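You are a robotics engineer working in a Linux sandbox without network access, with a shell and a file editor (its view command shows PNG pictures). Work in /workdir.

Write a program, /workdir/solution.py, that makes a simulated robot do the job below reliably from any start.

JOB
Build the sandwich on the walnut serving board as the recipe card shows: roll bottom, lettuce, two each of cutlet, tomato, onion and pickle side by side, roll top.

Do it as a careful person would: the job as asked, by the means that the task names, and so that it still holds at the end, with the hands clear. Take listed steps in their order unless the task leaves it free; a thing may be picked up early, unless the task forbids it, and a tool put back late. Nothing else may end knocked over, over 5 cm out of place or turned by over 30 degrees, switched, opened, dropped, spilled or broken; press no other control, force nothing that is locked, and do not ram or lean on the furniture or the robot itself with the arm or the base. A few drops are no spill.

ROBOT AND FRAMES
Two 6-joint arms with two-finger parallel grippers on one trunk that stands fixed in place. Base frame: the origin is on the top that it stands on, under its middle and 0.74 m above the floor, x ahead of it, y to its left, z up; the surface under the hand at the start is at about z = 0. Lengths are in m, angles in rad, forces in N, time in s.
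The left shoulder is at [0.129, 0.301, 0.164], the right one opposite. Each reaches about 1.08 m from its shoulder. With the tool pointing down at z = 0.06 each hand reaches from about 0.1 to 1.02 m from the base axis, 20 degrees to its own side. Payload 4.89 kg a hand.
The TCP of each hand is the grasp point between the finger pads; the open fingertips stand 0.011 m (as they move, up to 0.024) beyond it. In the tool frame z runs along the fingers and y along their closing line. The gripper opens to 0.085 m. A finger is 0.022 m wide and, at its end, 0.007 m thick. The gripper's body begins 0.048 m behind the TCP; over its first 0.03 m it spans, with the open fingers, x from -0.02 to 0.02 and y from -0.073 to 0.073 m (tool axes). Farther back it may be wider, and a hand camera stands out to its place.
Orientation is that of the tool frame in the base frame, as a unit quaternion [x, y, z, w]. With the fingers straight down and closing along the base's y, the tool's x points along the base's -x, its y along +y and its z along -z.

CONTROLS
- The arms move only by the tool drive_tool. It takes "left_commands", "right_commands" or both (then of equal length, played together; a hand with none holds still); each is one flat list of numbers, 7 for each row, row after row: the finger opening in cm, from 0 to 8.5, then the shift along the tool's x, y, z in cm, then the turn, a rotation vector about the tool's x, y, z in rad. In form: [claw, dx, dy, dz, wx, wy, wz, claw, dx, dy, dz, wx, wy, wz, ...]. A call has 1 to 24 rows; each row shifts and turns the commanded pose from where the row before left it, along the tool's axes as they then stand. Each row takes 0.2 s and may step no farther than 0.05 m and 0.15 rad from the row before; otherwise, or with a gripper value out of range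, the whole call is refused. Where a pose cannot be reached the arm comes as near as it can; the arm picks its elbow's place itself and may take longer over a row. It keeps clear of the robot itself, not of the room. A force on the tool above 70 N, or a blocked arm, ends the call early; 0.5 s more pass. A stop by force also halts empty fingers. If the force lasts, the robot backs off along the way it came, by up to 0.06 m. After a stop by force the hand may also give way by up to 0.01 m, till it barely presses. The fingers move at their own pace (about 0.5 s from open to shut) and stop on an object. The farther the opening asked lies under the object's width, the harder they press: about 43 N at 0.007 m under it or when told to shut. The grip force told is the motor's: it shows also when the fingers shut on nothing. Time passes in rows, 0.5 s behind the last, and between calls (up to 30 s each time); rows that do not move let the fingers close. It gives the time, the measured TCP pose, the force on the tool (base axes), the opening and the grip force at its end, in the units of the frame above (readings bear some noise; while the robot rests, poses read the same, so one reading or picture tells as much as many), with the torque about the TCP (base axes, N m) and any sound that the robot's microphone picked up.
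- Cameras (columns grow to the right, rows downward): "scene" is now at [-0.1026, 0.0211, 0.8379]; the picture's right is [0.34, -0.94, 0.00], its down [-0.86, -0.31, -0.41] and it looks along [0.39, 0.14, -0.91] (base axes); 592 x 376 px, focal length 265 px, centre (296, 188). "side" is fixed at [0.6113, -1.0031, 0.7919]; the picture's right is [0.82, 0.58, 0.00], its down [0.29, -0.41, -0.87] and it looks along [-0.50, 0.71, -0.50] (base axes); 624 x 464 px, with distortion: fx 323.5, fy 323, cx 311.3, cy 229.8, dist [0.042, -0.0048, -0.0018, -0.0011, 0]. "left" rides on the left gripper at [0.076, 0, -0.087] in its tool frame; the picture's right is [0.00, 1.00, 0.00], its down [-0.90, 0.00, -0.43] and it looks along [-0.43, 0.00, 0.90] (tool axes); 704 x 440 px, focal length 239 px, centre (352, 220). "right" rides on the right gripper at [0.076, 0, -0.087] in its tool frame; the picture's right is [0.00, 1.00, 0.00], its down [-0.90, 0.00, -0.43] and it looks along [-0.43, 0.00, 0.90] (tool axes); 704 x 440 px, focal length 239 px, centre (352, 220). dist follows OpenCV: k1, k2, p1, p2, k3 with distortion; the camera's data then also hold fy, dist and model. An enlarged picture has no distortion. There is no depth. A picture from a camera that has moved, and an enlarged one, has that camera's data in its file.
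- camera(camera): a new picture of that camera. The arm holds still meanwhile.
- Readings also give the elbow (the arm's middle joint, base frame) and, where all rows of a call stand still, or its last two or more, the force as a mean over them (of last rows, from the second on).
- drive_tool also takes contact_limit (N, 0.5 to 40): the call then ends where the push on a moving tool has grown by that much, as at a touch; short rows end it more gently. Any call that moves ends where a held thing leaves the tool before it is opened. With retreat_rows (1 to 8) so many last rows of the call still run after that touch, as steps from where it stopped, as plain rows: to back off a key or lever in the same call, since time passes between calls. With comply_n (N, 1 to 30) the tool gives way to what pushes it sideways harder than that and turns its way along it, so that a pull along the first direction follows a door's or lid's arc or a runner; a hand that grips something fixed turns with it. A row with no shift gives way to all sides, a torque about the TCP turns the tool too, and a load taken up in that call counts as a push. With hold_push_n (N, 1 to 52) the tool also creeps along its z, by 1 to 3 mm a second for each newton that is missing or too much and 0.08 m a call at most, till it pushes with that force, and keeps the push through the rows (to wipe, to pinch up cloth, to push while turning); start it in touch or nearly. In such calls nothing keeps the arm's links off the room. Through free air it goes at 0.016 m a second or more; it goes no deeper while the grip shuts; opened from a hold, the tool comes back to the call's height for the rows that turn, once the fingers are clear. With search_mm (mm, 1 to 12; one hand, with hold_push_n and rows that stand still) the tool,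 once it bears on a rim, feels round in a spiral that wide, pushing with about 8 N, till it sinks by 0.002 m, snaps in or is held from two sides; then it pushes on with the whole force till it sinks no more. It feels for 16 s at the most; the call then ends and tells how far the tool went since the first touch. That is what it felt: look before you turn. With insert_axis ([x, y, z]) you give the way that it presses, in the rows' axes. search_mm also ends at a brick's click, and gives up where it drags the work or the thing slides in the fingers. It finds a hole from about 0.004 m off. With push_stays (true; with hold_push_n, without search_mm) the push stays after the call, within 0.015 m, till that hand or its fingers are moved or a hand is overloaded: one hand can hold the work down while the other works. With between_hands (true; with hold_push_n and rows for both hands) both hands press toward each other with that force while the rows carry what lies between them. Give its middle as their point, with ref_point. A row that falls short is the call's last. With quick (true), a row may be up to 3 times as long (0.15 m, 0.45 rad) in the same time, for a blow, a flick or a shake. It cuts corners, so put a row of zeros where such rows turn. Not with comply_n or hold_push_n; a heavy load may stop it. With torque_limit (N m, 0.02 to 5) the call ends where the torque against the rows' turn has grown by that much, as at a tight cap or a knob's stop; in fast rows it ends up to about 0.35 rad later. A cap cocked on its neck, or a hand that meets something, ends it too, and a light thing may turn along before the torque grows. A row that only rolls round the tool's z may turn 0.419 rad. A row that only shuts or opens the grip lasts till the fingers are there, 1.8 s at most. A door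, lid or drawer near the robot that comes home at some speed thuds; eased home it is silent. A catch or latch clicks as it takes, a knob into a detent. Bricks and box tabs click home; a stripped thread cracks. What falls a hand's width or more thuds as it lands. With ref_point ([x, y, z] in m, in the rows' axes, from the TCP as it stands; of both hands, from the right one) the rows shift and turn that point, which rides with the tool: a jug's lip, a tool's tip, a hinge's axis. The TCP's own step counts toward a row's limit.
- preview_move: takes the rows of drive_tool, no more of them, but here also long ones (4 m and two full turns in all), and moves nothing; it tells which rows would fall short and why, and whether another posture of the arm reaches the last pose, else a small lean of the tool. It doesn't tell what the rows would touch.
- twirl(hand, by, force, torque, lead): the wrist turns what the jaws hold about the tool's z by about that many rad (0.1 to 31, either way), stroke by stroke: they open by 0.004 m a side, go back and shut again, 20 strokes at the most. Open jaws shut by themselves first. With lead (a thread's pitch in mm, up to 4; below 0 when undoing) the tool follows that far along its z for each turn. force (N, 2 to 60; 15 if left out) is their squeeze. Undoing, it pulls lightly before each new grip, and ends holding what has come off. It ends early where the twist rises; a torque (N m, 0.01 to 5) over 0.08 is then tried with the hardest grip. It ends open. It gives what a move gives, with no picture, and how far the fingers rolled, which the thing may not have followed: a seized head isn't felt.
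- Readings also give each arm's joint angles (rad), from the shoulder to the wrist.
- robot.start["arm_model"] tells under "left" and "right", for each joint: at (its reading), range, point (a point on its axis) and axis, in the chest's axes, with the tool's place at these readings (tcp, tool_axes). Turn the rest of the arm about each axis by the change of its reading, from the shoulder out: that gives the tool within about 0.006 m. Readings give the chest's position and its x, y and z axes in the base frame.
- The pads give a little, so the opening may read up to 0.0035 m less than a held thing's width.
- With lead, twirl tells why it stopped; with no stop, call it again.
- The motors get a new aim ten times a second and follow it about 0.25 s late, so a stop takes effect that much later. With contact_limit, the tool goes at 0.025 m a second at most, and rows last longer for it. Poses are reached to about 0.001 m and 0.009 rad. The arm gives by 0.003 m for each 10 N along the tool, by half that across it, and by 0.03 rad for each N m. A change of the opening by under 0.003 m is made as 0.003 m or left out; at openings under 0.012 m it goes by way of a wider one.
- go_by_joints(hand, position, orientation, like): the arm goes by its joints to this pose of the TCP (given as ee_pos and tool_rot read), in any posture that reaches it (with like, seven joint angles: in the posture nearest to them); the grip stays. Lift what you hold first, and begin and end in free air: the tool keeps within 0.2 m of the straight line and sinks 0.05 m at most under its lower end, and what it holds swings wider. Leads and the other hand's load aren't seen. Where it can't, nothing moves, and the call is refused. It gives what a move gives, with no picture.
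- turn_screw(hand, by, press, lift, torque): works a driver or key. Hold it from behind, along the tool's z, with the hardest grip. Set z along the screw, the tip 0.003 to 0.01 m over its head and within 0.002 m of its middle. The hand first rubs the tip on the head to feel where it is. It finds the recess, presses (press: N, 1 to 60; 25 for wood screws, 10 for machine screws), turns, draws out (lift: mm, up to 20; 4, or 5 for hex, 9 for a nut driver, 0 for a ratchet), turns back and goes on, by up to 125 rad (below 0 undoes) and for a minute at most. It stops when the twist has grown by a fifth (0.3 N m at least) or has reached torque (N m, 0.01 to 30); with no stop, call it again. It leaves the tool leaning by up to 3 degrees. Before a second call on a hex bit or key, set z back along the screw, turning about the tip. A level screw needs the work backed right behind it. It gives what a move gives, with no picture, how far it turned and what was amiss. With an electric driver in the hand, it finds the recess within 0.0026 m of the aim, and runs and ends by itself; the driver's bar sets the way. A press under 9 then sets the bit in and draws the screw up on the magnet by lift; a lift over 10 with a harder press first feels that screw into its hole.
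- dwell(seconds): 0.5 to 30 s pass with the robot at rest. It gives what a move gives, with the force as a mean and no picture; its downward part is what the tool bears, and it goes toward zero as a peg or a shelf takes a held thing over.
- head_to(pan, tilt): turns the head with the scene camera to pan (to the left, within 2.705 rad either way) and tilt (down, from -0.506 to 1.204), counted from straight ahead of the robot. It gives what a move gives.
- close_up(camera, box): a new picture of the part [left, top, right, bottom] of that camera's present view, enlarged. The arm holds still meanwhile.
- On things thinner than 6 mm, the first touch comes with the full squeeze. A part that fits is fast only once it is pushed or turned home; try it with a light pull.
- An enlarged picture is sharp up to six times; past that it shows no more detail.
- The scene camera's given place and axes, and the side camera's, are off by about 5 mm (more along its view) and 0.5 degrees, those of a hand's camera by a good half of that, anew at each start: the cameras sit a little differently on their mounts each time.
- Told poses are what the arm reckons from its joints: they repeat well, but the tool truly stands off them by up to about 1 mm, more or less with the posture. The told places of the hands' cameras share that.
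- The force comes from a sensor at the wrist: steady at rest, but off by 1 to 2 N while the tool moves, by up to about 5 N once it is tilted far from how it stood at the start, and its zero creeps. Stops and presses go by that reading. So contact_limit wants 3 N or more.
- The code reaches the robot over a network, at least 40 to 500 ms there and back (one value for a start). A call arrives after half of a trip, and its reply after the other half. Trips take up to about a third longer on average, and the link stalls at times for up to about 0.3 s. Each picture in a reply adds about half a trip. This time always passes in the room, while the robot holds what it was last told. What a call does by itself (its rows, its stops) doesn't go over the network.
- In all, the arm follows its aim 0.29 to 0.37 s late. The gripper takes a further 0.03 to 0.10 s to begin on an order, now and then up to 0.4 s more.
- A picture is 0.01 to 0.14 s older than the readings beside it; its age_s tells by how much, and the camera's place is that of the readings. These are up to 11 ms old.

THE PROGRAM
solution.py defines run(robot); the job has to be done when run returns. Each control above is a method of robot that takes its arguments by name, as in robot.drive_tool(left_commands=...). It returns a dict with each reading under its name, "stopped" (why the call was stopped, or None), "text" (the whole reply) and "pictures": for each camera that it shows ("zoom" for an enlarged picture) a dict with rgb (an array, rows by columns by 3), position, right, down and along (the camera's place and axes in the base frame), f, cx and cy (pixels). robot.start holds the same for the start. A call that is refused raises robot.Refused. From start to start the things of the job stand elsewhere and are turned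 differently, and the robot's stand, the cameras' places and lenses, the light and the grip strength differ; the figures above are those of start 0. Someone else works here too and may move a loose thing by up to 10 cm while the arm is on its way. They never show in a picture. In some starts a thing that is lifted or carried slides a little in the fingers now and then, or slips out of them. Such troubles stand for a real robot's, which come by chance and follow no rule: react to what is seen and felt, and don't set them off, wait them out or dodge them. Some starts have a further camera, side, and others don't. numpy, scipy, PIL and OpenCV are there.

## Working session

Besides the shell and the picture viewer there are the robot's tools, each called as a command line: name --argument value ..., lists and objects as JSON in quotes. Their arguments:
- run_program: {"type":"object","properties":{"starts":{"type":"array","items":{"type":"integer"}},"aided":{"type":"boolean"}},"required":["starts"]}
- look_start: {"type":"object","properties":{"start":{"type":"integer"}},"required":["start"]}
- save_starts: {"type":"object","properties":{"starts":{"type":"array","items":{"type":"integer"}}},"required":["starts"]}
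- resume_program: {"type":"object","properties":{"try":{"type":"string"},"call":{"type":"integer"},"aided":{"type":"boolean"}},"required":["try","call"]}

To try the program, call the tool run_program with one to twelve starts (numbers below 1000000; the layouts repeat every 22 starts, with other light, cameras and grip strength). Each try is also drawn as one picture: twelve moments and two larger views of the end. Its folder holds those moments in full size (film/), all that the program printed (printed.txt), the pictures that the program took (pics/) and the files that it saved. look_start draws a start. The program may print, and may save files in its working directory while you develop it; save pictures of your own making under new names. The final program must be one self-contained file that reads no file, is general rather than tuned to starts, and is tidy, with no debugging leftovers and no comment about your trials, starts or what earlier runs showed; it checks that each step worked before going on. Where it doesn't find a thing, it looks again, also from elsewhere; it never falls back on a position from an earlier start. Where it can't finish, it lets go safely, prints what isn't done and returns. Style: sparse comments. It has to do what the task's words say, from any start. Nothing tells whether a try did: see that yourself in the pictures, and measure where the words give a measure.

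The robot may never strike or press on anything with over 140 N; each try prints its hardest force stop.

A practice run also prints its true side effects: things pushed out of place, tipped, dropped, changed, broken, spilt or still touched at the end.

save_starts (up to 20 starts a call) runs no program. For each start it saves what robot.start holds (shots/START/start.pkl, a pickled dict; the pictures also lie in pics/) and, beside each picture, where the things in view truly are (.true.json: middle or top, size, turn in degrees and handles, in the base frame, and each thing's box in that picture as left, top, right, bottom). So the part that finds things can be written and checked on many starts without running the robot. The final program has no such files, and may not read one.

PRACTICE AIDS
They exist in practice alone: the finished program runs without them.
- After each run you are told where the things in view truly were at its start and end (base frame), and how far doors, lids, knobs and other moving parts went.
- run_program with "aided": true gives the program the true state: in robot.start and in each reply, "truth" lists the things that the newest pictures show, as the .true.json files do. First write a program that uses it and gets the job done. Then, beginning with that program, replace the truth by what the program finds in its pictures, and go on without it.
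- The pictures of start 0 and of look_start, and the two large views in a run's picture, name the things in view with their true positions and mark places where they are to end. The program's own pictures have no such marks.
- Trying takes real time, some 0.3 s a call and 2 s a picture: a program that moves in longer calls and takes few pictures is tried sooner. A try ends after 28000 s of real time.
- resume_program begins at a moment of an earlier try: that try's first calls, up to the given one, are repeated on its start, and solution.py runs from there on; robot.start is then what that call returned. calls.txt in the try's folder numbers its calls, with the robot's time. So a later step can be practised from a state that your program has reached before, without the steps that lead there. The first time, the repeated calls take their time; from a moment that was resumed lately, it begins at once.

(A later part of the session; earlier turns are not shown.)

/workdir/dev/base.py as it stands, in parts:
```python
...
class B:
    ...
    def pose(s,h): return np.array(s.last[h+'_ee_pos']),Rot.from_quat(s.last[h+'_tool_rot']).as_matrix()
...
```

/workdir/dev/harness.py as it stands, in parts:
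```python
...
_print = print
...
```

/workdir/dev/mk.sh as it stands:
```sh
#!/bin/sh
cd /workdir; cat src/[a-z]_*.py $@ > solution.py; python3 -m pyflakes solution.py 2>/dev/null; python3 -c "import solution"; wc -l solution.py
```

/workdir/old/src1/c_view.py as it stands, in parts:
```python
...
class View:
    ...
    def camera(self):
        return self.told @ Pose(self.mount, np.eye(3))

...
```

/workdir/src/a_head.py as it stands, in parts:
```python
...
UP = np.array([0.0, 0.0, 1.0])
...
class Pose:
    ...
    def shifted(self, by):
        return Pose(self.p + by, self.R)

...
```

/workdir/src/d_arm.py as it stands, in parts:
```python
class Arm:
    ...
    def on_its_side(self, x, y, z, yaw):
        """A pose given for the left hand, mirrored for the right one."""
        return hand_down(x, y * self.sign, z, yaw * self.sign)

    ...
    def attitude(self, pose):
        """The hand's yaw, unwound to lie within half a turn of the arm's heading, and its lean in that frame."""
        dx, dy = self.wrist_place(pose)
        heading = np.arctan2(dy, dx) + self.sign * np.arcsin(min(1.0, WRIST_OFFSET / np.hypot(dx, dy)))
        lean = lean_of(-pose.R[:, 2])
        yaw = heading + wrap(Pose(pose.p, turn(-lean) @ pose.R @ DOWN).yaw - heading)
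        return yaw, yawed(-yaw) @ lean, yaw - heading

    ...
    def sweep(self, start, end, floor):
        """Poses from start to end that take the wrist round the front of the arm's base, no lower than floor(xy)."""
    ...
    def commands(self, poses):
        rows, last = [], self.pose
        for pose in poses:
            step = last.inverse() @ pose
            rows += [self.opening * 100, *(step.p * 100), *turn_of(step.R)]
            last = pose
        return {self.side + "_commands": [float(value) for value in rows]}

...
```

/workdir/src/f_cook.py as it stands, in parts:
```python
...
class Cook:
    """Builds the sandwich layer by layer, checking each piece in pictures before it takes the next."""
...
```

run_program --starts '[135,136,137,138,139,144,147,149,151,152,153,156]'

```text
start 135: the program ran to its end; ended at 455 s after 348 calls; force stops 0; side effects: none; picture: runs/048_start135/film.png
truly, at the start (base frame, m): roll bottom middle [0.432, 0.463, 0.01], turned 178.0 degrees; lettuce leaf middle [0.513, -0.223, 0.019], its own corners [[0.464, -0.18, 0.017], [0.51, -0.286, 0.018], [0.56, -0.265, 0.018], [0.516, -0.158, 0.017]], 100% lying open; fried cutlet middle [0.21, 0.204, 0.02], turned -48.0 degrees; fried cutlet middle [0.436, 0.17, 0.008], turned -44.0 degrees; tomato slice middle [0.337, -0.407, 0.005], turned 53.0 degrees; tomato slice middle [0.253, -0.138, 0.011], turned 175.0 degrees; red onion slice middle [0.18, 0.029, 0.005], turned -83.0 degrees; red onion slice middle [0.19, -0.422, 0.005], turned -143.0 degrees; pickle chip middle [0.148, -0.213, 0.005], turned -178.0 degrees; pickle chip middle [0.176, -0.062, 0.005], turned 94.0 degrees; roll top middle [0.22, 0.353, 0.013], turned 7.0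 degrees; walnut serving board middle [0.344, 0.04, 0.008], turned -84.0 degrees; recipe card middle [0.644, 0.122, 0.133], turned -95.0 degrees; small draining rack middle [0.311, 0.242, 0.007], turned -84.0 degrees; white prep mat middle [0.29, -0.221, 0.003], turned -91.0 degrees
truly, at the end (base frame, m): roll bottom middle [0.344, 0.04, 0.026], turned 94.0 degrees; lettuce leaf middle [0.341, 0.038, 0.037], its own corners [[0.306, 0.094, 0.038], [0.321, -0.022, 0.037], [0.375, -0.015, 0.038], [0.362, 0.1, 0.037]], 100% lying open; fried cutlet middle [0.346, -0.003, 0.045], turned -174.0 degrees; fried cutlet middle [0.34, 0.083, 0.045], turned 7.0 degrees; tomato slice middle [0.344, -0.004, 0.058], turned 169.0 degrees; tomato slice middle [0.34, 0.084, 0.058], turned -98.0 degrees; red onion slice middle [0.341, 0.084, 0.067], turned -56.0 degrees; red onion slice middle [0.19, -0.422, 0.005], turned -143.0 degrees; pickle chip middle [0.148, -0.213, 0.005], turned -178.0 degrees; pickle chip middle [0.176, -0.062, 0.005], turned 94.0 degrees; roll top middle [0.22, 0.353, 0.013], turned 7.0 degrees; walnut serving board middle [0.344, 0.04, 0.008], turned -84.0 degrees
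Trying again: the cutlet slipped from the fingers.
Trying again: the tomato slice is no longer where it was.
Stopped: no loose onion slice was found.
Not done: onion slice, pickle chip, roll top.

start 136: the program ran to its end; ended at 536 s after 396 calls; force stops 0; side effects: none; picture: runs/048_start136/film.png
truly, at the start (base frame, m): roll bottom middle [0.41, 0.413, 0.01], turned 156.0 degrees; lettuce leaf middle [0.442, -0.26, 0.019], its own corners [[0.416, -0.2, 0.017], [0.413, -0.316, 0.018], [0.467, -0.318, 0.018], [0.472, -0.202, 0.017]], 100% lying open; fried cutlet middle [0.122, 0.145, 0.015], turned 88.0 degrees; fried cutlet middle [0.355, 0.142, 0.02], turned 92.0 degrees; tomato slice middle [0.245, -0.374, 0.011], turned -83.0 degrees; tomato slice middle [0.31, -0.302, 0.011], turned 88.0 degrees; red onion slice middle [0.266, -0.544, 0.005], turned -103.0 degrees; red onion slice middle [0.179, -0.119, 0.005], turned 180.0 degrees; pickle chip middle [0.176, -0.362, 0.011], turned -124.0 degrees; pickle chip middle [0.369, -0.402, 0.005], turned 125.0 degrees; roll top middle [0.336, 0.286, 0.013], turned 175.0 degrees; walnut serving board middle [0.375, -0.031, 0.008], turned -93.0 degrees; recipe card middle [0.647, 0.015, 0.133], turned -91.0 degrees; white prep mat middle [0.233, -0.344, 0.003], turned -90.0 degrees; small draining rack middle [0.249, 0.158, 0.007], turned -93.0 degrees
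truly, at the end (base frame, m): roll bottom middle [0.376, -0.03, 0.026], turned 85.0 degrees; lettuce leaf middle [0.374, -0.027, 0.037], its own corners [[0.349, 0.033, 0.038], [0.344, -0.083, 0.037], [0.399, -0.086, 0.038], [0.406, 0.03, 0.037]], 100% lying open; fried cutlet middle [0.379, 0.014, 0.045], turned -5.0 degrees; fried cutlet middle [0.371, -0.074, 0.045], turned -4.0 degrees; tomato slice middle [0.379, 0.014, 0.058], turned 3.0 degrees; tomato slice middle [0.37, -0.074, 0.058], turned 173.0 degrees; red onion slice middle [0.379, 0.015, 0.067], turned 27.0 degrees; red onion slice middle [0.37, -0.074, 0.067], turned -140.0 degrees; pickle chip middle [0.378, 0.015, 0.076], turned -31.0 degrees; pickle chip middle [0.371, -0.077, 0.076], turned -127.0 degrees; roll top middle [0.375, -0.031, 0.091]; walnut serving board middle [0.375, -0.031, 0.008], turned -93.0 degrees; fork cup middle [0.17, 1.025, 0.043], turned -90.0 degrees
Trying again: the pickle chip slipped from the fingers.
The sandwich is built.

start 137: the program ran to its end; ended at 638 s after 453 calls; force stops 0; side effects: none; picture: runs/048_start137/film.png
truly, at the start (base frame, m): roll bottom middle [0.228, 0.632, 0.01], turned -125.0 degrees; lettuce leaf middle [0.523, -0.107, 0.019], its own corners [[0.512, -0.043, 0.017], [0.482, -0.155, 0.018], [0.535, -0.169, 0.018], [0.566, -0.058, 0.017]], 100% lying open; fried cutlet middle [0.203, 0.328, 0.015], turned -65.0 degrees; fried cutlet middle [0.38, 0.338, 0.021], turned -8.0 degrees; tomato slice middle [0.149, -0.188, 0.005], turned -154.0 degrees; tomato slice middle [0.118, -0.053, 0.005], turned 3.0 degrees; red onion slice middle [0.333, -0.186, 0.011], turned -16.0 degrees; red onion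 slice middle [0.468, 0.122, 0.005], turned -106.0 degrees; pickle chip middle [0.345, -0.03, 0.011], turned -104.0 degrees; pickle chip middle [0.245, 0.152, 0.005], turned -5.0 degrees; roll top middle [0.381, 0.461, 0.013], turned -2.0 degrees; walnut serving board middle [0.35, 0.15, 0.008], turned -90.0 degrees; recipe card middle [0.634, 0.204, 0.133], turned -92.0 degrees; upturned relish dish middle [0.523, -0.107, 0.01], turned -105.0 degrees; white prep mat middle [0.305, -0.138, 0.003], turned -95.0 degrees; small draining rack middle [0.332, 0.359, 0.007], turned -94.0 degrees
truly, at the end (base frame, m): roll bottom middle [0.349, 0.149, 0.026], turned -90.0 degrees; lettuce leaf middle [0.348, 0.147, 0.037], its own corners [[0.316, 0.204, 0.038], [0.324, 0.088, 0.037], [0.378, 0.092, 0.038], [0.372, 0.208, 0.037]], 100% lying open; fried cutlet middle [0.347, 0.194, 0.045], turned -180.0 degrees; fried cutlet middle [0.346, 0.104, 0.045], turned 1.0 degrees; tomato slice middle [0.346, 0.104, 0.058], turned -108.0 degrees; tomato slice middle [0.346, 0.195, 0.058], turned 48.0 degrees; roll top middle [0.348, 0.147, 0.091]; walnut serving board middle [0.35, 0.15, 0.008], turned -90.0 degrees; pepperoni pizza slice middle [0.11, -0.965, 0.01], turned -4.0 degrees; basil pizza slice middle [0.26, -0.965, 0.01], turned 4.0 degrees
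The sandwich is built.

start 138: the program ran to its end; ended at 517 s after 366 calls; force stops 0; side effects: none; picture: runs/048_start138/film.png
truly, at the start (base frame, m): roll bottom middle [0.307, 0.42, 0.01], turned 31.0 degrees; lettuce leaf middle [0.508, -0.226, 0.019], its own corners [[0.477, -0.168, 0.017], [0.483, -0.284, 0.018], [0.538, -0.281, 0.018], [0.533, -0.165, 0.017]], 100% lying open; fried cutlet middle [0.154, 0.162, 0.021], turned -103.0 degrees; fried cutlet middle [0.321, 0.1, 0.016], turned 49.0 degrees; tomato slice middle [0.204, -0.274, 0.009], turned -166.0 degrees; tomato slice middle [0.311, -0.271, 0.011], turned 35.0 degrees; red onion slice middle [0.066, -0.245, 0.005], turned 77.0 degrees; red onion slice middle [0.202, -0.497, 0.005], turned 77.0 degrees; pickle chip middle [0.331, -0.492, 0.005], turned -63.0 degrees; pickle chip middle [0.276, -0.412, 0.011], turned 151.0 degrees; roll top middle [0.422, 0.232, 0.013], turned 26.0 degrees; walnut serving board middle [0.278, -0.098, 0.008], turned 8.0 degrees; recipe card middle [0.651, -0.144, 0.133], turned -89.0 degrees; white prep mat middle [0.3, -0.318, 0.003], turned -90.0 degrees; small draining rack middle [0.209, 0.155, 0.007], turned -97.0 degrees
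truly, at the end (base frame, m): roll bottom middle [0.278, -0.098, 0.026], turned 7.0 degrees; lettuce leaf middle [0.282, -0.097, 0.037], its own corners [[0.337, -0.061, 0.038], [0.222, -0.077, 0.037], [0.229, -0.131, 0.037], [0.344, -0.117, 0.037]], 100% lying open; fried cutlet middle [0.231, -0.105, 0.045], turned -82.0 degrees; fried cutlet middle [0.322, -0.09, 0.045], turned 98.0 degrees; tomato slice middle [0.235, -0.105, 0.058], turned 133.0 degrees; tomato slice middle [0.323, -0.092, 0.058], turned 42.0 degrees; red onion slice middle [0.232, -0.106, 0.067], turned -4.0 degrees; red onion slice middle [0.322, -0.094, 0.067], turned 107.0 degrees; roll top middle [0.277, -0.1, 0.091]; walnut serving board middle [0.278, -0.098, 0.008], turned 8.0 degrees; fork cup middle [0.17, 1.025, 0.043], turned -90.0 degrees
The sandwich is built.

start 139: the program ran to its end; ended at 626 s after 348 calls; force stops 0; side effects: none; picture: runs/048_start139/film.png
truly, at the start (base frame, m): roll bottom middle [0.186, 0.626, 0.01], turned 95.0 degrees; lettuce leaf middle [0.425, -0.076, 0.019], its own corners [[0.384, -0.026, 0.017], [0.412, -0.138, 0.018], [0.465, -0.126, 0.018], [0.44, -0.013, 0.017]], 100% lying open; fried cutlet middle [0.268, 0.335, 0.021], turned -124.0 degrees; fried cutlet middle [0.391, 0.331, 0.021], turned 162.0 degrees; tomato slice middle [0.166, -0.049, 0.008], turned -34.0 degrees; tomato slice middle [0.471, 0.069, 0.005], turned -67.0 degrees; red onion slice middle [0.175, -0.322, 0.005], turned 89.0 degrees; red onion slice middle [0.212, 0.091, 0.005], turned 58.0 degrees; pickle chip middle [0.317, -0.19, 0.011], turned -168.0 degrees; pickle chip middle [0.071, -0.096, 0.005], turned -42.0 degrees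; roll top middle [0.325, 0.463, 0.013], turned 0.0 degrees; walnut serving board middle [0.35, 0.15, 0.008], turned -90.0 degrees; recipe card middle [0.655, 0.113, 0.133], turned -87.0 degrees; upturned relish dish middle [0.425, -0.076, 0.01], turned -77.0 degrees; small draining rack middle [0.322, 0.361, 0.007], turned -94.0 degrees; white prep mat middle [0.256, -0.129, 0.003], turned -99.0 degrees
truly, at the end (base frame, m): roll bottom middle [0.348, 0.148, 0.026], turned 90.0 degrees; lettuce leaf middle [0.346, 0.146, 0.037], its own corners [[0.315, 0.204, 0.038], [0.321, 0.088, 0.037], [0.376, 0.09, 0.038], [0.372, 0.206, 0.037]], 100% lying open; fried cutlet middle [0.346, 0.193, 0.045], turned 180.0 degrees; fried cutlet middle [0.346, 0.105, 0.045], turned -180.0 degrees; tomato slice middle [0.347, 0.192, 0.058], turned -101.0 degrees; tomato slice middle [0.346, 0.104, 0.058], turned -112.0 degrees; red onion slice middle [0.346, 0.104, 0.067], turned 134.0 degrees; red onion slice middle [0.348, 0.193, 0.067], turned 82.0 degrees; pickle chip middle [0.348, 0.104, 0.076], turned -100.0 degrees; pickle chip middle [0.347, 0.194, 0.076], turned -18.0 degrees; roll top middle [0.348, 0.148, 0.091]; walnut serving board middle [0.35, 0.15, 0.008], turned -90.0 degrees; pepperoni pizza slice middle [0.11, -0.965, 0.01], turned -4.0 degrees; basil pizza slice middle [0.26, -0.965, 0.01], turned 4.0 degrees
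The sandwich is built.

start 144: the program ran to its end; ended at 606 s after 360 calls; force stops 0; side effects: none; picture: runs/048_start144/film.png
truly, at the start (base frame, m): roll bottom middle [0.271, 0.46, 0.01], turned 24.0 degrees; lettuce leaf middle [0.475, -0.206, 0.019], its own corners [[0.476, -0.141, 0.017], [0.425, -0.245, 0.018], [0.474, -0.269, 0.018], [0.526, -0.166, 0.017]], 100% lying open; fried cutlet middle [0.213, 0.201, 0.019], turned -38.0 degrees; fried cutlet middle [0.463, 0.156, 0.008], turned 12.0 degrees; tomato slice middle [0.231, -0.185, 0.011], turned 138.0 degrees; tomato slice middle [0.061, -0.246, 0.005], turned -50.0 degrees; red onion slice middle [0.212, -0.025, 0.005], turned 138.0 degrees; red onion slice middle [0.467, -0.368, 0.005], turned 164.0 degrees; pickle chip middle [0.368, -0.231, 0.011], turned 103.0 degrees; pickle chip middle [0.307, -0.231, 0.011], turned 154.0 degrees; roll top middle [0.268, 0.344, 0.013], turned 4.0 degrees; walnut serving board middle [0.35, 0.05, 0.008], turned -90.0 degrees; recipe card middle [0.64, 0.159, 0.133], turned -85.0 degrees; white prep mat middle [0.313, -0.229, 0.003], turned -92.0 degrees
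truly, at the end (base frame, m): roll bottom middle [0.351, 0.051, 0.026], turned -92.0 degrees; lettuce leaf middle [0.35, 0.054, 0.037], its own corners [[0.321, 0.112, 0.038], [0.324, -0.004, 0.037], [0.378, -0.003, 0.038], [0.378, 0.113, 0.037]], 100% lying open; fried cutlet middle [0.349, 0.003, 0.045], turned -1.0 degrees; fried cutlet middle [0.35, 0.094, 0.045], turned 2.0 degrees; roll top middle [0.35, 0.048, 0.091]; walnut serving board middle [0.35, 0.05, 0.008], turned -90.0 degrees
Trying again: the pickle chip is no longer where it was.
The sandwich is built.

start 147: the program ran to its end; ended at 609 s after 332 calls; force stops 0; side effects: none; picture: runs/048_start147/film.png
truly, at the start (base frame, m): roll bottom middle [0.415, 0.493, 0.01], turned 164.0 degrees; lettuce leaf middle [0.481, -0.178, 0.019], its own corners [[0.447, -0.121, 0.017], [0.458, -0.237, 0.018], [0.513, -0.232, 0.018], [0.504, -0.117, 0.017]], 100% lying open; fried cutlet middle [0.255, 0.232, 0.021], turned 82.0 degrees; fried cutlet middle [0.485, 0.178, 0.008], turned 179.0 degrees; tomato slice middle [0.248, -0.153, 0.011], turned -90.0 degrees; tomato slice middle [0.336, 0.113, 0.005], turned -77.0 degrees; red onion slice middle [0.148, 0.036, 0.005], turned 23.0 degrees; red onion slice middle [0.338, -0.175, 0.011], turned -173.0 degrees; pickle chip middle [0.121, -0.277, 0.005], turned 179.0 degrees; pickle chip middle [0.52, -0.347, 0.005], turned 147.0 degrees; roll top middle [0.26, 0.387, 0.013], turned 1.0 degrees; walnut serving board middle [0.356, -0.019, 0.008], turned 6.0 degrees; recipe card middle [0.644, 0.092, 0.133], turned -85.0 degrees; small draining rack middle [0.285, 0.263, 0.007], turned -97.0 degrees; white prep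 mat middle [0.29, -0.225, 0.003], turned -90.0 degrees
truly, at the end (base frame, m): roll bottom middle [0.356, -0.019, 0.026], turned -174.0 degrees; lettuce leaf middle [0.356, -0.019, 0.037], its own corners [[0.411, 0.017, 0.038], [0.296, 0.0, 0.037], [0.303, -0.054, 0.038], [0.418, -0.04, 0.037]], 100% lying open; fried cutlet middle [0.31, -0.025, 0.045], turned 98.0 degrees; roll top middle [0.354, -0.02, 0.091]; walnut serving board middle [0.356, -0.019, 0.008], turned 6.0 degrees
The sandwich is built.

start 149: the program ran to its end; ended at 483 s after 373 calls; force stops 0; side effects: none; picture: runs/048_start149/film.png
truly, at the start (base frame, m): roll bottom middle [0.366, 0.605, 0.01], turned 123.0 degrees; lettuce leaf middle [0.447, -0.106, 0.019], its own corners [[0.448, -0.041, 0.017], [0.397, -0.145, 0.018], [0.446, -0.17, 0.018], [0.499, -0.066, 0.017]], 100% lying open; fried cutlet middle [0.175, 0.264, 0.008], turned 155.0 degrees; fried cutlet middle [0.42, 0.317, 0.021], turned 153.0 degrees; tomato slice middle [0.279, -0.187, 0.011], turned 129.0 degrees; tomato slice middle [0.333, -0.053, 0.011], turned -40.0 degrees; red onion slice middle [0.105, 0.091, 0.005], turned -118.0 degrees; red onion slice middle [0.372, -0.316, 0.005], turned 4.0 degrees; pickle chip middle [0.153, -0.109, 0.005], turned -89.0 degrees; pickle chip middle [0.374, -0.217, 0.011], turned -177.0 degrees; roll top middle [0.337, 0.446, 0.013], turned -180.0 degrees; walnut serving board middle [0.341, 0.117, 0.008], turned 153.0 degrees; upturned relish dish middle [0.447, -0.107, 0.01], turned -117.0 degrees; recipe card middle [0.631, 0.257, 0.133], turned -100.0 degrees; small draining rack middle [0.356, 0.35, 0.007], turned -94.0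 degrees; white prep mat middle [0.29, -0.125, 0.003], turned -90.0 degrees
truly, at the end (base frame, m): roll bottom middle [0.342, 0.118, 0.026], turned -30.0 degrees; lettuce leaf middle [0.345, 0.119, 0.037], its own corners [[0.279, 0.121, 0.038], [0.384, 0.069, 0.037], [0.408, 0.118, 0.038], [0.305, 0.171, 0.037]], 100% lying open; fried cutlet middle [0.304, 0.141, 0.045], turned -120.0 degrees; fried cutlet middle [0.381, 0.096, 0.045], turned 61.0 degrees; tomato slice middle [0.38, 0.097, 0.058], turned 99.0 degrees; tomato slice middle [0.302, 0.139, 0.058], turned -72.0 degrees; red onion slice middle [0.38, 0.095, 0.067], turned -3.0 degrees; pickle chip middle [0.379, 0.095, 0.076], turned 175.0 degrees; roll top middle [0.343, 0.118, 0.091]; walnut serving board middle [0.341, 0.117, 0.008], turned 153.0 degrees; pepperoni pizza slice middle [0.11, -0.965, 0.01], turned -4.0 degrees; basil pizza slice middle [0.26, -0.965, 0.01], turned 4.0 degrees
Trying again: the roll top is no longer where it was.
The sandwich is built.

start 151: the program ran to its end; ended at 504 s after 318 calls; force stops 0; side effects: none; picture: runs/048_start151/film.png
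truly, at the start (base frame, m): roll bottom middle [0.173, 0.681, 0.01], turned -126.0 degrees; lettuce leaf middle [0.402, -0.11, 0.019], its own corners [[0.383, -0.047, 0.017], [0.367, -0.162, 0.018], [0.421, -0.17, 0.018], [0.439, -0.056, 0.017]], 100% lying open; fried cutlet middle [0.211, 0.353, 0.021], turned 5.0 degrees; fried cutlet middle [0.369, 0.437, 0.021], turned 91.0 degrees; tomato slice middle [0.024, 0.096, 0.005], turned 117.0 degrees; tomato slice middle [0.253, 0.015, 0.011], turned -76.0 degrees; red onion slice middle [0.171, -0.141, 0.011], turned 107.0 degrees; red onion slice middle [0.196, -0.26, 0.005], turned -174.0 degrees; pickle chip middle [0.348, -0.263, 0.005], turned 121.0 degrees; pickle chip middle [0.262, -0.126, 0.011], turned 40.0 degrees; roll top middle [0.219, 0.514, 0.013], turned -1.0 degrees; walnut serving board middle [0.265, 0.199, 0.008], turned 105.0 degrees; upturned relish dish middle [0.402, -0.11, 0.01], turned -99.0 degrees; recipe card middle [0.537, 0.291, 0.133], turned -88.0 degrees; small draining rack middle [0.29, 0.405, 0.007], turned -90.0 degrees; white prep mat middle [0.24, -0.075, 0.003], turned -90.0 degrees
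truly, at the end (base frame, m): roll bottom middle [0.264, 0.2, 0.026], turned -73.0 degrees; lettuce leaf middle [0.264, 0.198, 0.037], its own corners [[0.217, 0.244, 0.038], [0.257, 0.135, 0.037], [0.309, 0.154, 0.038], [0.27, 0.263, 0.037]], 100% lying open; fried cutlet middle [0.249, 0.241, 0.045], turned 17.0 degrees; fried cutlet middle [0.276, 0.157, 0.045], turned 18.0 degrees; tomato slice middle [0.249, 0.244, 0.058], turned 111.0 degrees; tomato slice middle [0.275, 0.159, 0.058], turned -104.0 degrees; red onion slice middle [0.249, 0.242, 0.067], turned 146.0 degrees; red onion slice middle [0.275, 0.158, 0.067], turned -112.0 degrees; pickle chip middle [0.249, 0.242, 0.076], turned -133.0 degrees; pickle chip middle [0.275, 0.159, 0.076], turned -10.0 degrees; roll top middle [0.219, 0.514, 0.013], turned -1.0 degrees; walnut serving board middle [0.265, 0.199, 0.008], turned 105.0 degrees; small draining rack middle [0.29, 0.405, 0.007], turned -90.0 degrees; recipe card middle [0.537, 0.291, 0.133], turned -88.0 degrees; white prep mat middle [0.24, -0.075, 0.003], turned -90.0 degrees; upturned relish dish middle [0.402, -0.11, 0.01], turned -99.0 degrees
Stopped: the right arm has no way to where it is needed.
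Stopped: the right arm has no way to where it is needed.
Not done: pickle chip, roll top.

start 152: the program ran to its end; ended at 683 s after 392 calls; force stops 0; side effects: none; picture: runs/048_start152/film.png
truly, at the start (base frame, m): roll bottom middle [0.479, 0.448, 0.01], turned 172.0 degrees; lettuce leaf middle [0.501, -0.287, 0.019], its own corners [[0.454, -0.242, 0.017], [0.495, -0.35, 0.018], [0.546, -0.331, 0.018], [0.507, -0.222, 0.017]], 100% lying open; fried cutlet middle [0.206, 0.145, 0.017], turned -102.0 degrees; fried cutlet middle [0.409, 0.182, 0.02], turned -80.0 degrees; tomato slice middle [0.245, -0.283, 0.011], turned 57.0 degrees; tomato slice middle [0.465, -0.005, 0.005], turned 175.0 degrees; red onion slice middle [0.198, -0.035, 0.005], turned -173.0 degrees; red onion slice middle [0.368, -0.465, 0.005], turned 64.0 degrees; pickle chip middle [0.089, -0.233, 0.005], turned -47.0 degrees; pickle chip middle [0.216, -0.386, 0.011], turned 135.0 degrees; roll top middle [0.302, 0.315, 0.013], turned -4.0 degrees; walnut serving board middle [0.35, 0.0, 0.008], turned -90.0 degrees; recipe card middle [0.627, 0.031, 0.133], turned -96.0 degrees; upturned relish dish middle [0.501, -0.288, 0.01], turned -70.0 degrees; white prep mat middle [0.29, -0.275, 0.003], turned -90.0 degrees; small draining rack middle [0.301, 0.207, 0.007], turned -83.0 degrees
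truly, at the end (base frame, m): roll bottom middle [0.349, -0.001, 0.026], turned 89.0 degrees; lettuce leaf middle [0.348, 0.0, 0.037], its own corners [[0.318, 0.059, 0.038], [0.322, -0.058, 0.037], [0.377, -0.056, 0.038], [0.375, 0.06, 0.037]], 100% lying open; fried cutlet middle [0.35, 0.047, 0.045], turned -178.0 degrees; fried cutlet middle [0.349, -0.044, 0.045], turned -179.0 degrees; tomato slice middle [0.35, 0.044, 0.058], turned -138.0 degrees; red onion slice middle [0.35, 0.044, 0.067], turned 176.0 degrees; roll top middle [0.35, -0.001, 0.091]; walnut serving board middle [0.35, 0.0, 0.008], turned -90.0 degrees; fork cup middle [0.17, 1.075, 0.043], turned -90.0 degrees
Trying again: a finger met something beside the cutlet.
The sandwich is built.

start 153: the program ran to its end; ended at 554 s after 435 calls; force stops 0; side effects: none; picture: runs/048_start153/film.png
truly, at the start (base frame, m): roll bottom middle [0.362, 0.545, 0.01], turned 126.0 degrees; lettuce leaf middle [0.464, -0.29, 0.019], its own corners [[0.447, -0.227, 0.017], [0.426, -0.341, 0.018], [0.479, -0.352, 0.018], [0.503, -0.238, 0.017]], 100% lying open; fried cutlet middle [0.241, 0.212, 0.021], turned -145.0 degrees; fried cutlet middle [0.438, 0.218, 0.021], turned 160.0 degrees; tomato slice middle [0.112, -0.018, 0.005], turned 15.0 degrees; tomato slice middle [0.075, -0.245, 0.005], turned 162.0 degrees; red onion slice middle [0.388, -0.439, 0.005], turned 74.0 degrees; red onion slice middle [0.472, -0.026, 0.005], turned -2.0 degrees; pickle chip middle [0.233, -0.208, 0.011], turned -66.0 degrees; pickle chip middle [0.345, -0.17, 0.011], turned -23.0 degrees; roll top middle [0.287, 0.333, 0.013], turned 12.0 degrees; walnut serving board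 middle [0.333, 0.005, 0.008], turned -80.0 degrees; recipe card middle [0.647, -0.005, 0.133], turned -86.0 degrees; small draining rack middle [0.34, 0.205, 0.007], turned -90.0 degrees; white prep mat middle [0.29, -0.275, 0.003], turned -90.0 degrees
truly, at the end (base frame, m): roll bottom middle [0.332, 0.001, 0.026], turned 100.0 degrees; lettuce leaf middle [0.328, 0.003, 0.037], its own corners [[0.288, 0.055, 0.038], [0.313, -0.058, 0.037], [0.367, -0.047, 0.037], [0.343, 0.067, 0.037]], 100% lying open; fried cutlet middle [0.323, 0.045, 0.045], turned -169.0 degrees; fried cutlet middle [0.339, -0.042, 0.045], turned -168.0 degrees; tomato slice middle [0.322, 0.043, 0.058], turned 70.0 degrees; red onion slice middle [0.322, 0.045, 0.067], turned 54.0 degrees; pickle chip middle [0.323, 0.045, 0.076], turned -10.0 degrees; roll top middle [0.331, -0.001, 0.091]; walnut serving board middle [0.333, 0.005, 0.008], turned -80.0 degrees; fork cup middle [0.17, 1.075, 0.043], turned -90.0 degrees
Trying again: the pickle chip slipped from the fingers.
Trying again: neither arm reaches the pickle chip.
The sandwich is built.

start 156: the program ran to its end; ended at 615 s after 383 calls; force stops 0; side effects: none; picture: runs/048_start156/film.png
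truly, at the start (base frame, m): roll bottom middle [0.239, 0.543, 0.01], turned 16.0 degrees; lettuce leaf middle [0.461, -0.117, 0.019], its own corners [[0.42, -0.066, 0.017], [0.447, -0.179, 0.018], [0.5, -0.167, 0.018], [0.475, -0.054, 0.017]], 100% lying open; fried cutlet middle [0.166, 0.268, 0.015], turned 61.0 degrees; fried cutlet middle [0.341, 0.328, 0.021], turned -107.0 degrees; tomato slice middle [0.419, 0.03, 0.005], turned -109.0 degrees; tomato slice middle [0.126, 0.013, 0.005], turned 89.0 degrees; red onion slice middle [0.443, -0.308, 0.005], turned -176.0 degrees; red onion slice middle [0.315, -0.077, 0.011], turned 100.0 degrees; pickle chip middle [0.319, -0.365, 0.005], turned 53.0 degrees; pickle chip middle [0.064, -0.211, 0.005], turned 74.0 degrees; roll top middle [0.308, 0.422, 0.013], turned -4.0 degrees; walnut serving board middle [0.3, 0.1, 0.008], turned -90.0 degrees; recipe card middle [0.61, 0.187, 0.133], turned -88.0 degrees; small draining rack middle [0.297, 0.306, 0.007], turned -92.0 degrees; white prep mat middle [0.24, -0.175, 0.003], turned -90.0 degrees
truly, at the end (base frame, m): roll bottom middle [0.299, 0.101, 0.026], turned -92.0 degrees; lettuce leaf middle [0.298, 0.1, 0.037], its own corners [[0.268, 0.158, 0.038], [0.272, 0.042, 0.037], [0.326, 0.043, 0.038], [0.325, 0.159, 0.037]], 100% lying open; fried cutlet middle [0.3, 0.145, 0.045], turned -2.0 degrees; fried cutlet middle [0.297, 0.058, 0.045], turned -179.0 degrees; roll top middle [0.3, 0.1, 0.091]; walnut serving board middle [0.3, 0.1, 0.008], turned -90.0 degrees; basil pizza slice middle [0.21, -1.015, 0.01], turned 4.0 degrees; pepperoni pizza slice middle [0.06, -1.015, 0.01], turned -4.0 degrees
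Trying again: the pickle chip is no longer where it was.
The sandwich is built.
```

```bash
cd /workdir; tail -75 runs/048_start135/calls.txt | awk '{printf "%s:%s:%s  ", $1,$2,$4}'; echo; ls runs/048_start135/pics/*.png | tail -32 | xargs -n1 basename | tr '\n' ' '; echo; tail -50 runs/048_start151/calls.txt | awk '{printf "%s:%s:%s  ", $1,$2,$4}'; echo;  ls runs/048_start151/pics/*.png | tail -12 | xargs -n1 basename | tr '\n' ' '; cat dev/mont.py
```

```text
274:358.9:close_up  275:359.1:preview_move  276:359.1:preview_move  277:359.2:preview_move  278:359.2:preview_move  279:361.1:drive_tool  280:361.2:camera  281:361.3:close_up  282:361.4:preview_move  283:361.5:preview_move  284:361.6:preview_move  285:361.6:preview_move  286:364.1:drive_tool  287:364.1:camera  288:364.2:close_up  289:365.5:preview_move  290:367.6:drive_tool  291:367.6:camera  292:369.0:drive_tool  293:372.2:drive_tool  294:374.0:drive_tool  295:375.0:dwell  296:376.5:drive_tool  297:376.6:preview_move  298:379.6:drive_tool  299:379.7:camera  300:381.1:drive_tool  301:383.9:drive_tool  302:385.0:drive_tool  303:386.7:drive_tool  304:386.7:preview_move  305:388.6:drive_tool  306:388.6:camera  307:390.4:drive_tool  308:390.4:camera  309:390.8:preview_move  310:394.4:drive_tool  311:394.5:camera  312:395.1:preview_move  313:399.4:drive_tool  314:399.4:preview_move  315:403.7:drive_tool  316:403.8:camera  317:404.4:preview_move  318:408.6:drive_tool  319:408.7:preview_move  320:413.7:drive_tool  321:413.8:camera  322:414.5:preview_move  323:419.5:drive_tool  324:419.6:preview_move  325:424.6:drive_tool  326:424.7:camera  327:425.4:preview_move  328:430.4:drive_tool  329:430.5:preview_move  330:433.7:drive_tool  331:433.8:camera  332:434.4:preview_move  333:437.7:drive_tool  334:437.7:preview_move  335:441.0:drive_tool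  336:441.1:camera  337:441.7:preview_move  338:445.0:drive_tool  339:445.0:preview_move  340:447.1:drive_tool  341:447.1:camera  342:447.8:preview_move  343:449.9:drive_tool  344:449.9:preview_move  345:452.0:drive_tool  346:452.0:camera  347:452.7:preview_move  348:454.8:drive_tool  
260_zoom.png 263_right.png 264_zoom.png 266_right.png 267_zoom.png 271_right.png 279_right.png 287_right.png 289_right.png 292_right.png 298_left.png 303_right.png 306_right.png 307_zoom.png 310_right.png 311_zoom.png 317_right.png 318_zoom.png 324_right.png 325_zoom.png 328_right.png 337_right.png 344_right.png 346_right.png 349_right.png 355_left.png 360_right.png 365_left.png 371_right.png 376_left.png 381_right.png 387_left.png 
269:431.6:drive_tool  270:431.9:camera  271:433.6:drive_tool  272:437.3:drive_tool  273:438.6:drive_tool  274:440.4:drive_tool  275:440.7:preview_move  276:444.8:drive_tool  277:445.1:camera  278:446.8:drive_tool  279:449.9:drive_tool  280:451.1:drive_tool  281:453.0:drive_tool  282:453.2:preview_move  283:455.1:drive_tool  284:455.4:camera  285:457.4:drive_tool  286:457.7:camera  287:458.4:preview_move  288:463.1:drive_tool  289:463.4:preview_move  290:467.8:drive_tool  291:468.1:camera  292:468.6:close_up  293:470.6:drive_tool  294:470.9:camera  295:471.4:close_up  296:473.1:preview_move  297:475.6:drive_tool  298:475.8:camera  299:477.5:drive_tool  300:481.1:drive_tool  301:483.0:drive_tool  302:484.7:drive_tool  303:484.9:preview_move  304:488.4:drive_tool  305:491.9:drive_tool  306:492.2:camera  307:493.9:drive_tool  308:497.2:drive_tool  309:498.5:drive_tool  310:499.8:drive_tool  311:501.1:drive_tool  312:502.4:drive_tool  313:502.6:preview_move  314:502.9:preview_move  315:503.2:preview_move  316:503.4:preview_move  317:503.7:preview_move  318:504.0:preview_move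  
304_left.png 305_zoom.png 309_left.png 316_left.png 324_left.png 326_left.png 331_right.png 332_zoom.png 334_right.png 335_zoom.png 338_right.png 347_right.png import sys,cv2,numpy as np
def mont(files,cols,out,scale=1.0,labels=None):
    ims=[cv2.imread(f) if isinstance(f,str) else f for f in files]
    ims=[cv2.resize(i,None,fx=scale,fy=scale,interpolation=cv2.INTER_AREA if scale<1 else cv2.INTER_CUBIC) for i in ims]
    h=max(i.shape[0] for i in ims);w=max(i.shape[1] for i in ims)
    rows=(len(ims)+cols-1)//cols
    M=np.zeros((rows*h,cols*w,3),np.uint8)
    for k,i in enumerate(ims):
        r,c=divmod(k,cols)
        M[r*h:r*h+i.shape[0],c*w:c*w+i.shape[1]]=i
        if labels: cv2.putText(M,str(labels[k]),(c*w+4,r*h+16),0,0.55,(0,255,255),1)
    cv2.imwrite(out,M)
if __name__=='__main__':
    fs=sys.argv[4:]
    mont(fs,int(sys.argv[2]),sys.argv[1],float(sys.argv[3]),[f.split('/')[-1] for f in fs])
```

View /workdir/runs/048_start151/film.png

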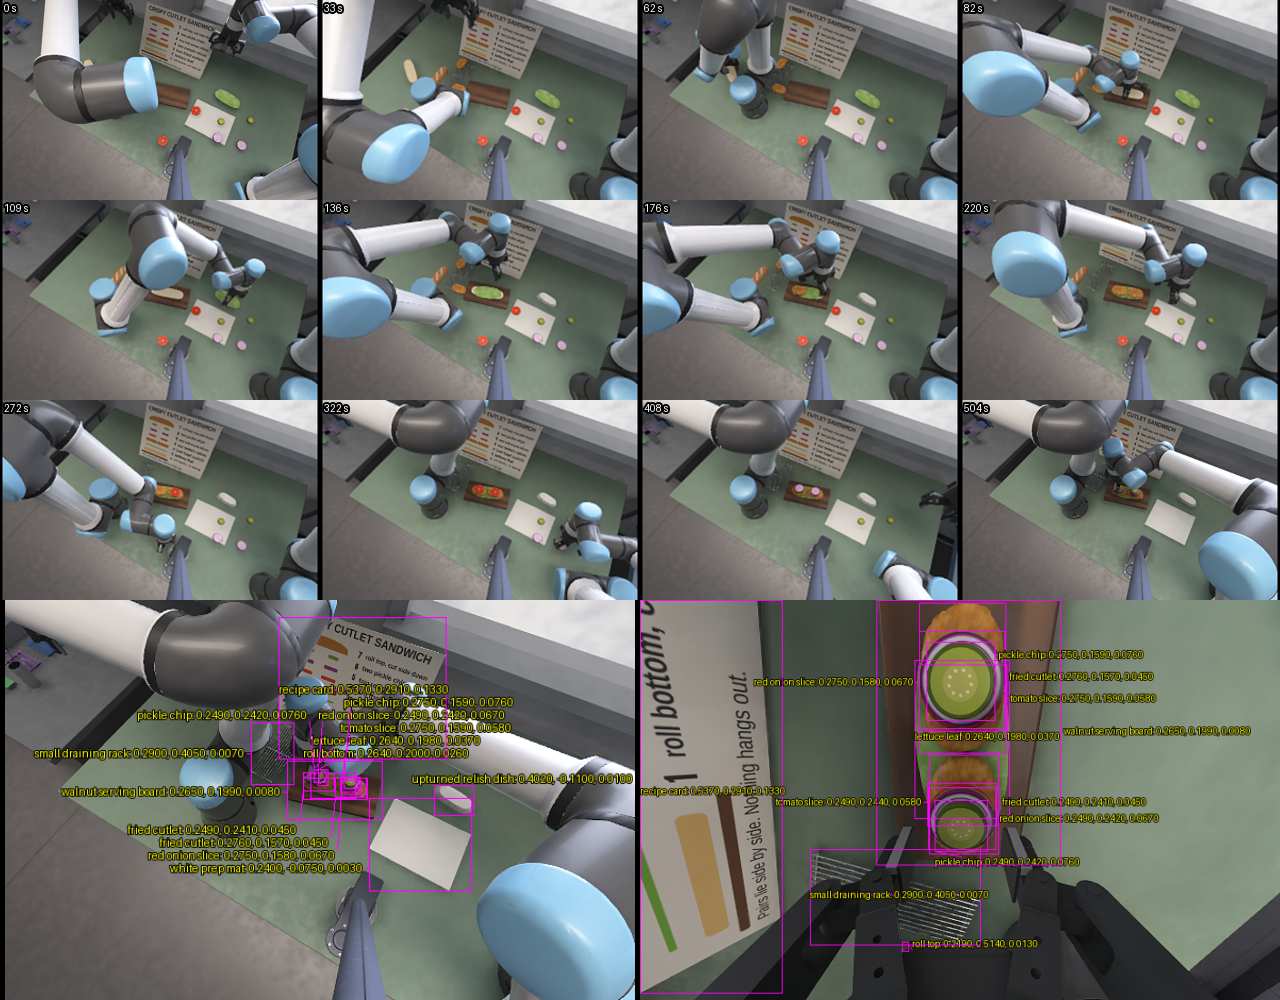

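```bash
cd /workdir; cat > dev/exp12.py <<'EOF'

def _real_run(robot):
    c = Cook(robot); L, Rr = c.arms
    for a in c.arms: _print(a.side, a.pose.p.round(3), np.degrees(a.pose.tilt).round(1), a.attitude(a.pose)[0], robot.start.get(a.side+'_joint angles'), robot.start.get(a.side+'_elbow'))
    for name, by in dict(up=[0,0,.04], up1=[0,0,.01], back=[0,-.04,0], backup=[0,-.03,.03], x=[-.03,0,.02], xx=[.03,0,.02]).items():
        _print(name, robot.preview_move(**Rr.commands([Rr.pose.shifted(np.array(by))]))['text'][:260])
    for name, g in dict(aside=L.on_its_side(0.16, 0.76, 0.36, 1.2), up=L.pose.shifted(UP*.1), left=L.pose.shifted([0,.1,0]), right=L.pose.shifted([0,-.1,0]), fwd=L.pose.shifted([.1,0,0])).items():
        _print('L', name, robot.preview_move(**L.commands(L.sweep(L.pose, g, lambda xy: 0.3)))['text'][:260])
    robot.camera(camera='scene')
EOF
dev/mk.sh dev/harness.py dev/exp12.py; rm -f log.txt; cd runs/048_start135/pics; python3 /workdir/dev/mont.py /workdir/dev/m1.png 3 0.75 349_right.png 355_left.png 360_right.png 365_left.png 371_right.png 376_left.png 381_right.png 387_left.png 010_right.png; ls | head -30
```

```text
1568 solution.py
000_left.json
000_left.png
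000_right.json
000_right.png
000_scene.json
000_scene.png
000_side.json
000_side.png
010_right.json
010_right.png
016_left.json
016_left.png
020_left.json
020_left.png
023_left.json
023_left.png
026_left.json
026_left.png
029_left.json
029_left.png
033_left.json
033_left.png
042_left.json
042_left.png
050_left.json
050_left.png
053_left.json
053_left.png
060_right.json
060_right.png
```

resume_program --try "048_start151" --call 312

```text
start 151: the program ran to its end; ended at 507 s after 14 calls; force stops 0; side effects: none; picture: runs/049_start151/film.png
truly, at the start (base frame, m): roll bottom middle [0.173, 0.681, 0.01], turned -126.0 degrees; lettuce leaf middle [0.402, -0.11, 0.019], its own corners [[0.383, -0.047, 0.017], [0.367, -0.162, 0.018], [0.421, -0.17, 0.018], [0.439, -0.056, 0.017]], 100% lying open; fried cutlet middle [0.211, 0.353, 0.021], turned 5.0 degrees; fried cutlet middle [0.369, 0.437, 0.021], turned 91.0 degrees; tomato slice middle [0.024, 0.096, 0.005], turned 117.0 degrees; tomato slice middle [0.253, 0.015, 0.011], turned -76.0 degrees; red onion slice middle [0.171, -0.141, 0.011], turned 107.0 degrees; red onion slice middle [0.196, -0.26, 0.005], turned -174.0 degrees; pickle chip middle [0.348, -0.263, 0.005], turned 121.0 degrees; pickle chip middle [0.262, -0.126, 0.011], turned 40.0 degrees; roll top middle [0.219, 0.514, 0.013], turned -1.0 degrees; walnut serving board middle [0.265, 0.199, 0.008], turned 105.0 degrees; upturned relish dish middle [0.402, -0.11, 0.01], turned -99.0 degrees; recipe card middle [0.537, 0.291, 0.133], turned -88.0 degrees; small draining rack middle [0.29, 0.405, 0.007], turned -90.0 degrees; white prep mat middle [0.24, -0.075, 0.003], turned -90.0 degrees
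truly, at the end (base frame, m): roll bottom middle [0.264, 0.2, 0.026], turned -73.0 degrees; lettuce leaf middle [0.264, 0.198, 0.037], its own corners [[0.217, 0.244, 0.038], [0.257, 0.135, 0.037], [0.309, 0.154, 0.038], [0.27, 0.263, 0.037]], 100% lying open; fried cutlet middle [0.249, 0.241, 0.045], turned 17.0 degrees; fried cutlet middle [0.276, 0.157, 0.045], turned 18.0 degrees; tomato slice middle [0.249, 0.244, 0.058], turned 111.0 degrees; tomato slice middle [0.275, 0.159, 0.058], turned -104.0 degrees; red onion slice middle [0.249, 0.242, 0.067], turned 146.0 degrees; red onion slice middle [0.275, 0.158, 0.067], turned -112.0 degrees; pickle chip middle [0.249, 0.242, 0.076], turned -133.0 degrees; pickle chip middle [0.275, 0.159, 0.076], turned -10.0 degrees; roll top middle [0.219, 0.514, 0.013], turned -1.0 degrees; walnut serving board middle [0.265, 0.199, 0.008], turned 105.0 degrees; small draining rack middle [0.29, 0.405, 0.007], turned -90.0 degrees; recipe card middle [0.537, 0.291, 0.133], turned -88.0 degrees; white prep mat middle [0.24, -0.075, 0.003], turned -90.0 degrees; upturned relish dish middle [0.402, -0.11, 0.01], turned -99.0 degrees
left [0.159 0.76  0.359] 0.1 1.202618551639701 [-1.676, -0.393, 0.0, 1.848, 1.457, 1.571, -0.473] [0.084, 0.2592, 0.5569]
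right [0.248 0.244 0.112] 4.5 1.8661972698752824 [1.127, 0.567, 0.0, 1.445, 2.002, 1.648, -0.738] [0.1521, -0.2109, 0.5219]
up right hand would fall short: row 1 (row 1: the arm would meet the other arm; short by 0.04 m and 0.0 rad; no clear posture reaches the last pose from here; it does with the tool turned by [0.07, -0.244, 0.017] rad about the base axes)
up1 right hand would fall short: row 1 (row 1: the arm would meet the other arm; short by 0.01 m and 0.0 rad; no clear posture reaches the last pose from here; it does with the tool turned by [0.07, -0.244, 0.017] rad about the base axes)
back every row is in reach
backup every row is in reach
x right hand would fall short: row 1 (row 1: the arm would meet the other arm; short by 0.036 m and 0.0 rad; no clear posture reaches the last pose from here; it does with the tool turned by [0.07, -0.244, 0.017] rad about the base axes)
xx every row is in reach
L aside every row is in reach
L up every row is in reach
L left every row is in reach
L right left hand would fall short: row 1, 2 (row 1: the arm would meet the other arm; short by 0.1 m and 0.0 rad; another posture of the arm reaches the last pose)
L fwd left hand would fall short: row 1, 2 (row 1: the arm would meet the other arm; short by 0.1 m and 0.0 rad; another posture of the arm reaches the last pose)
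```

View /workdir/dev/m1.png

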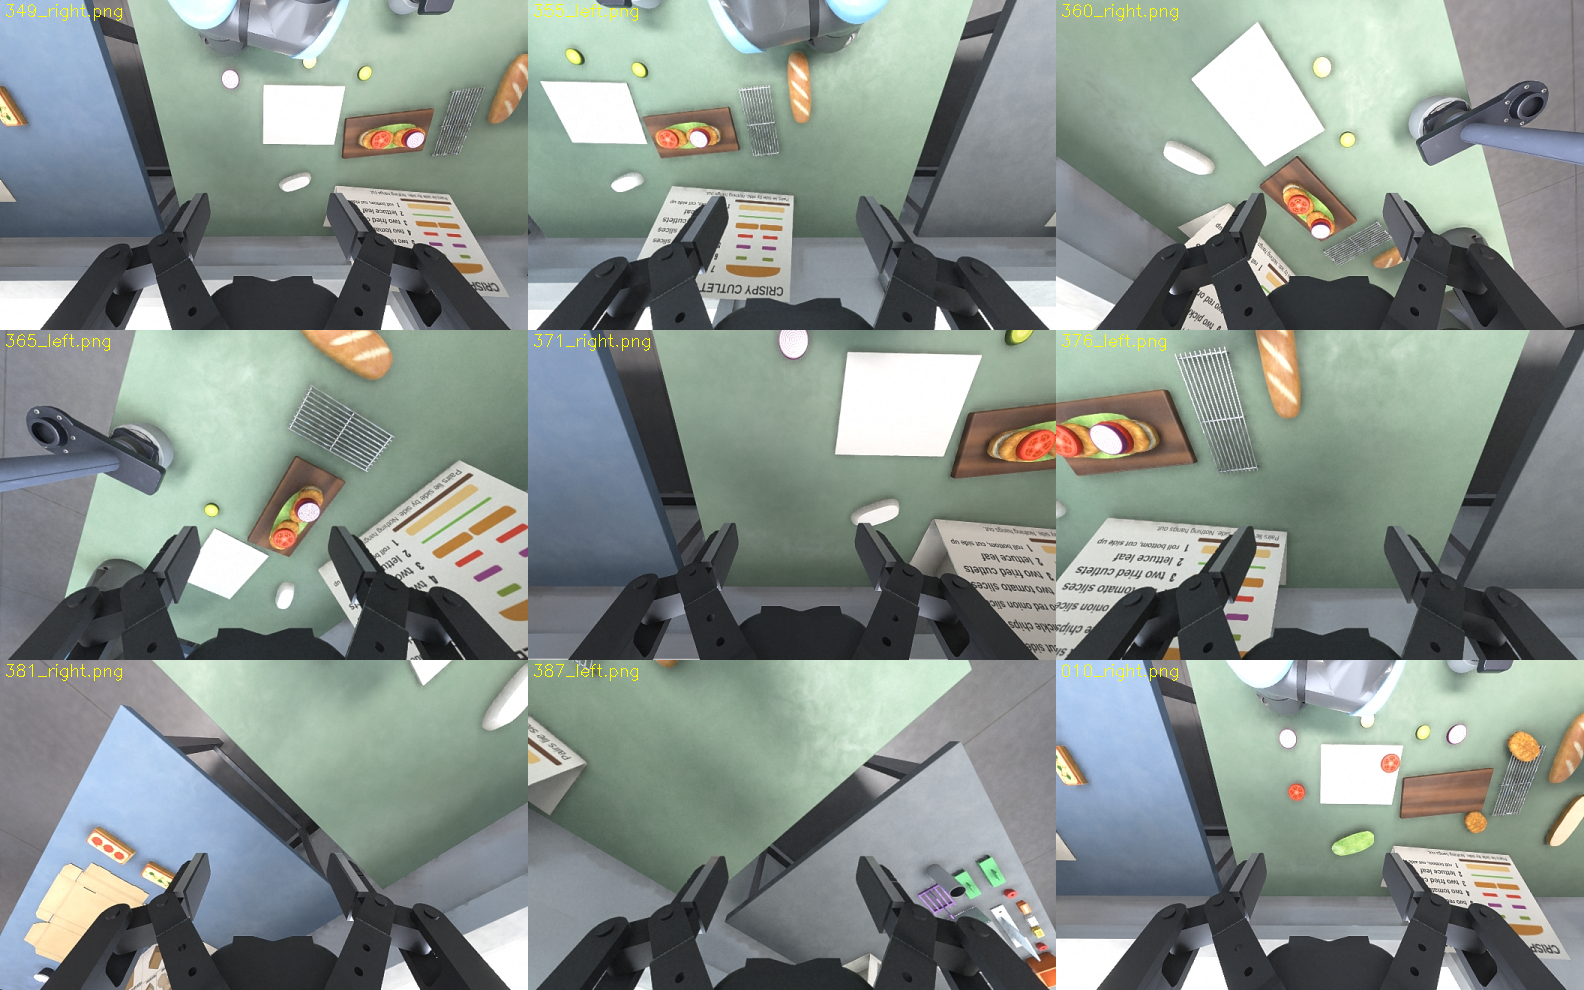

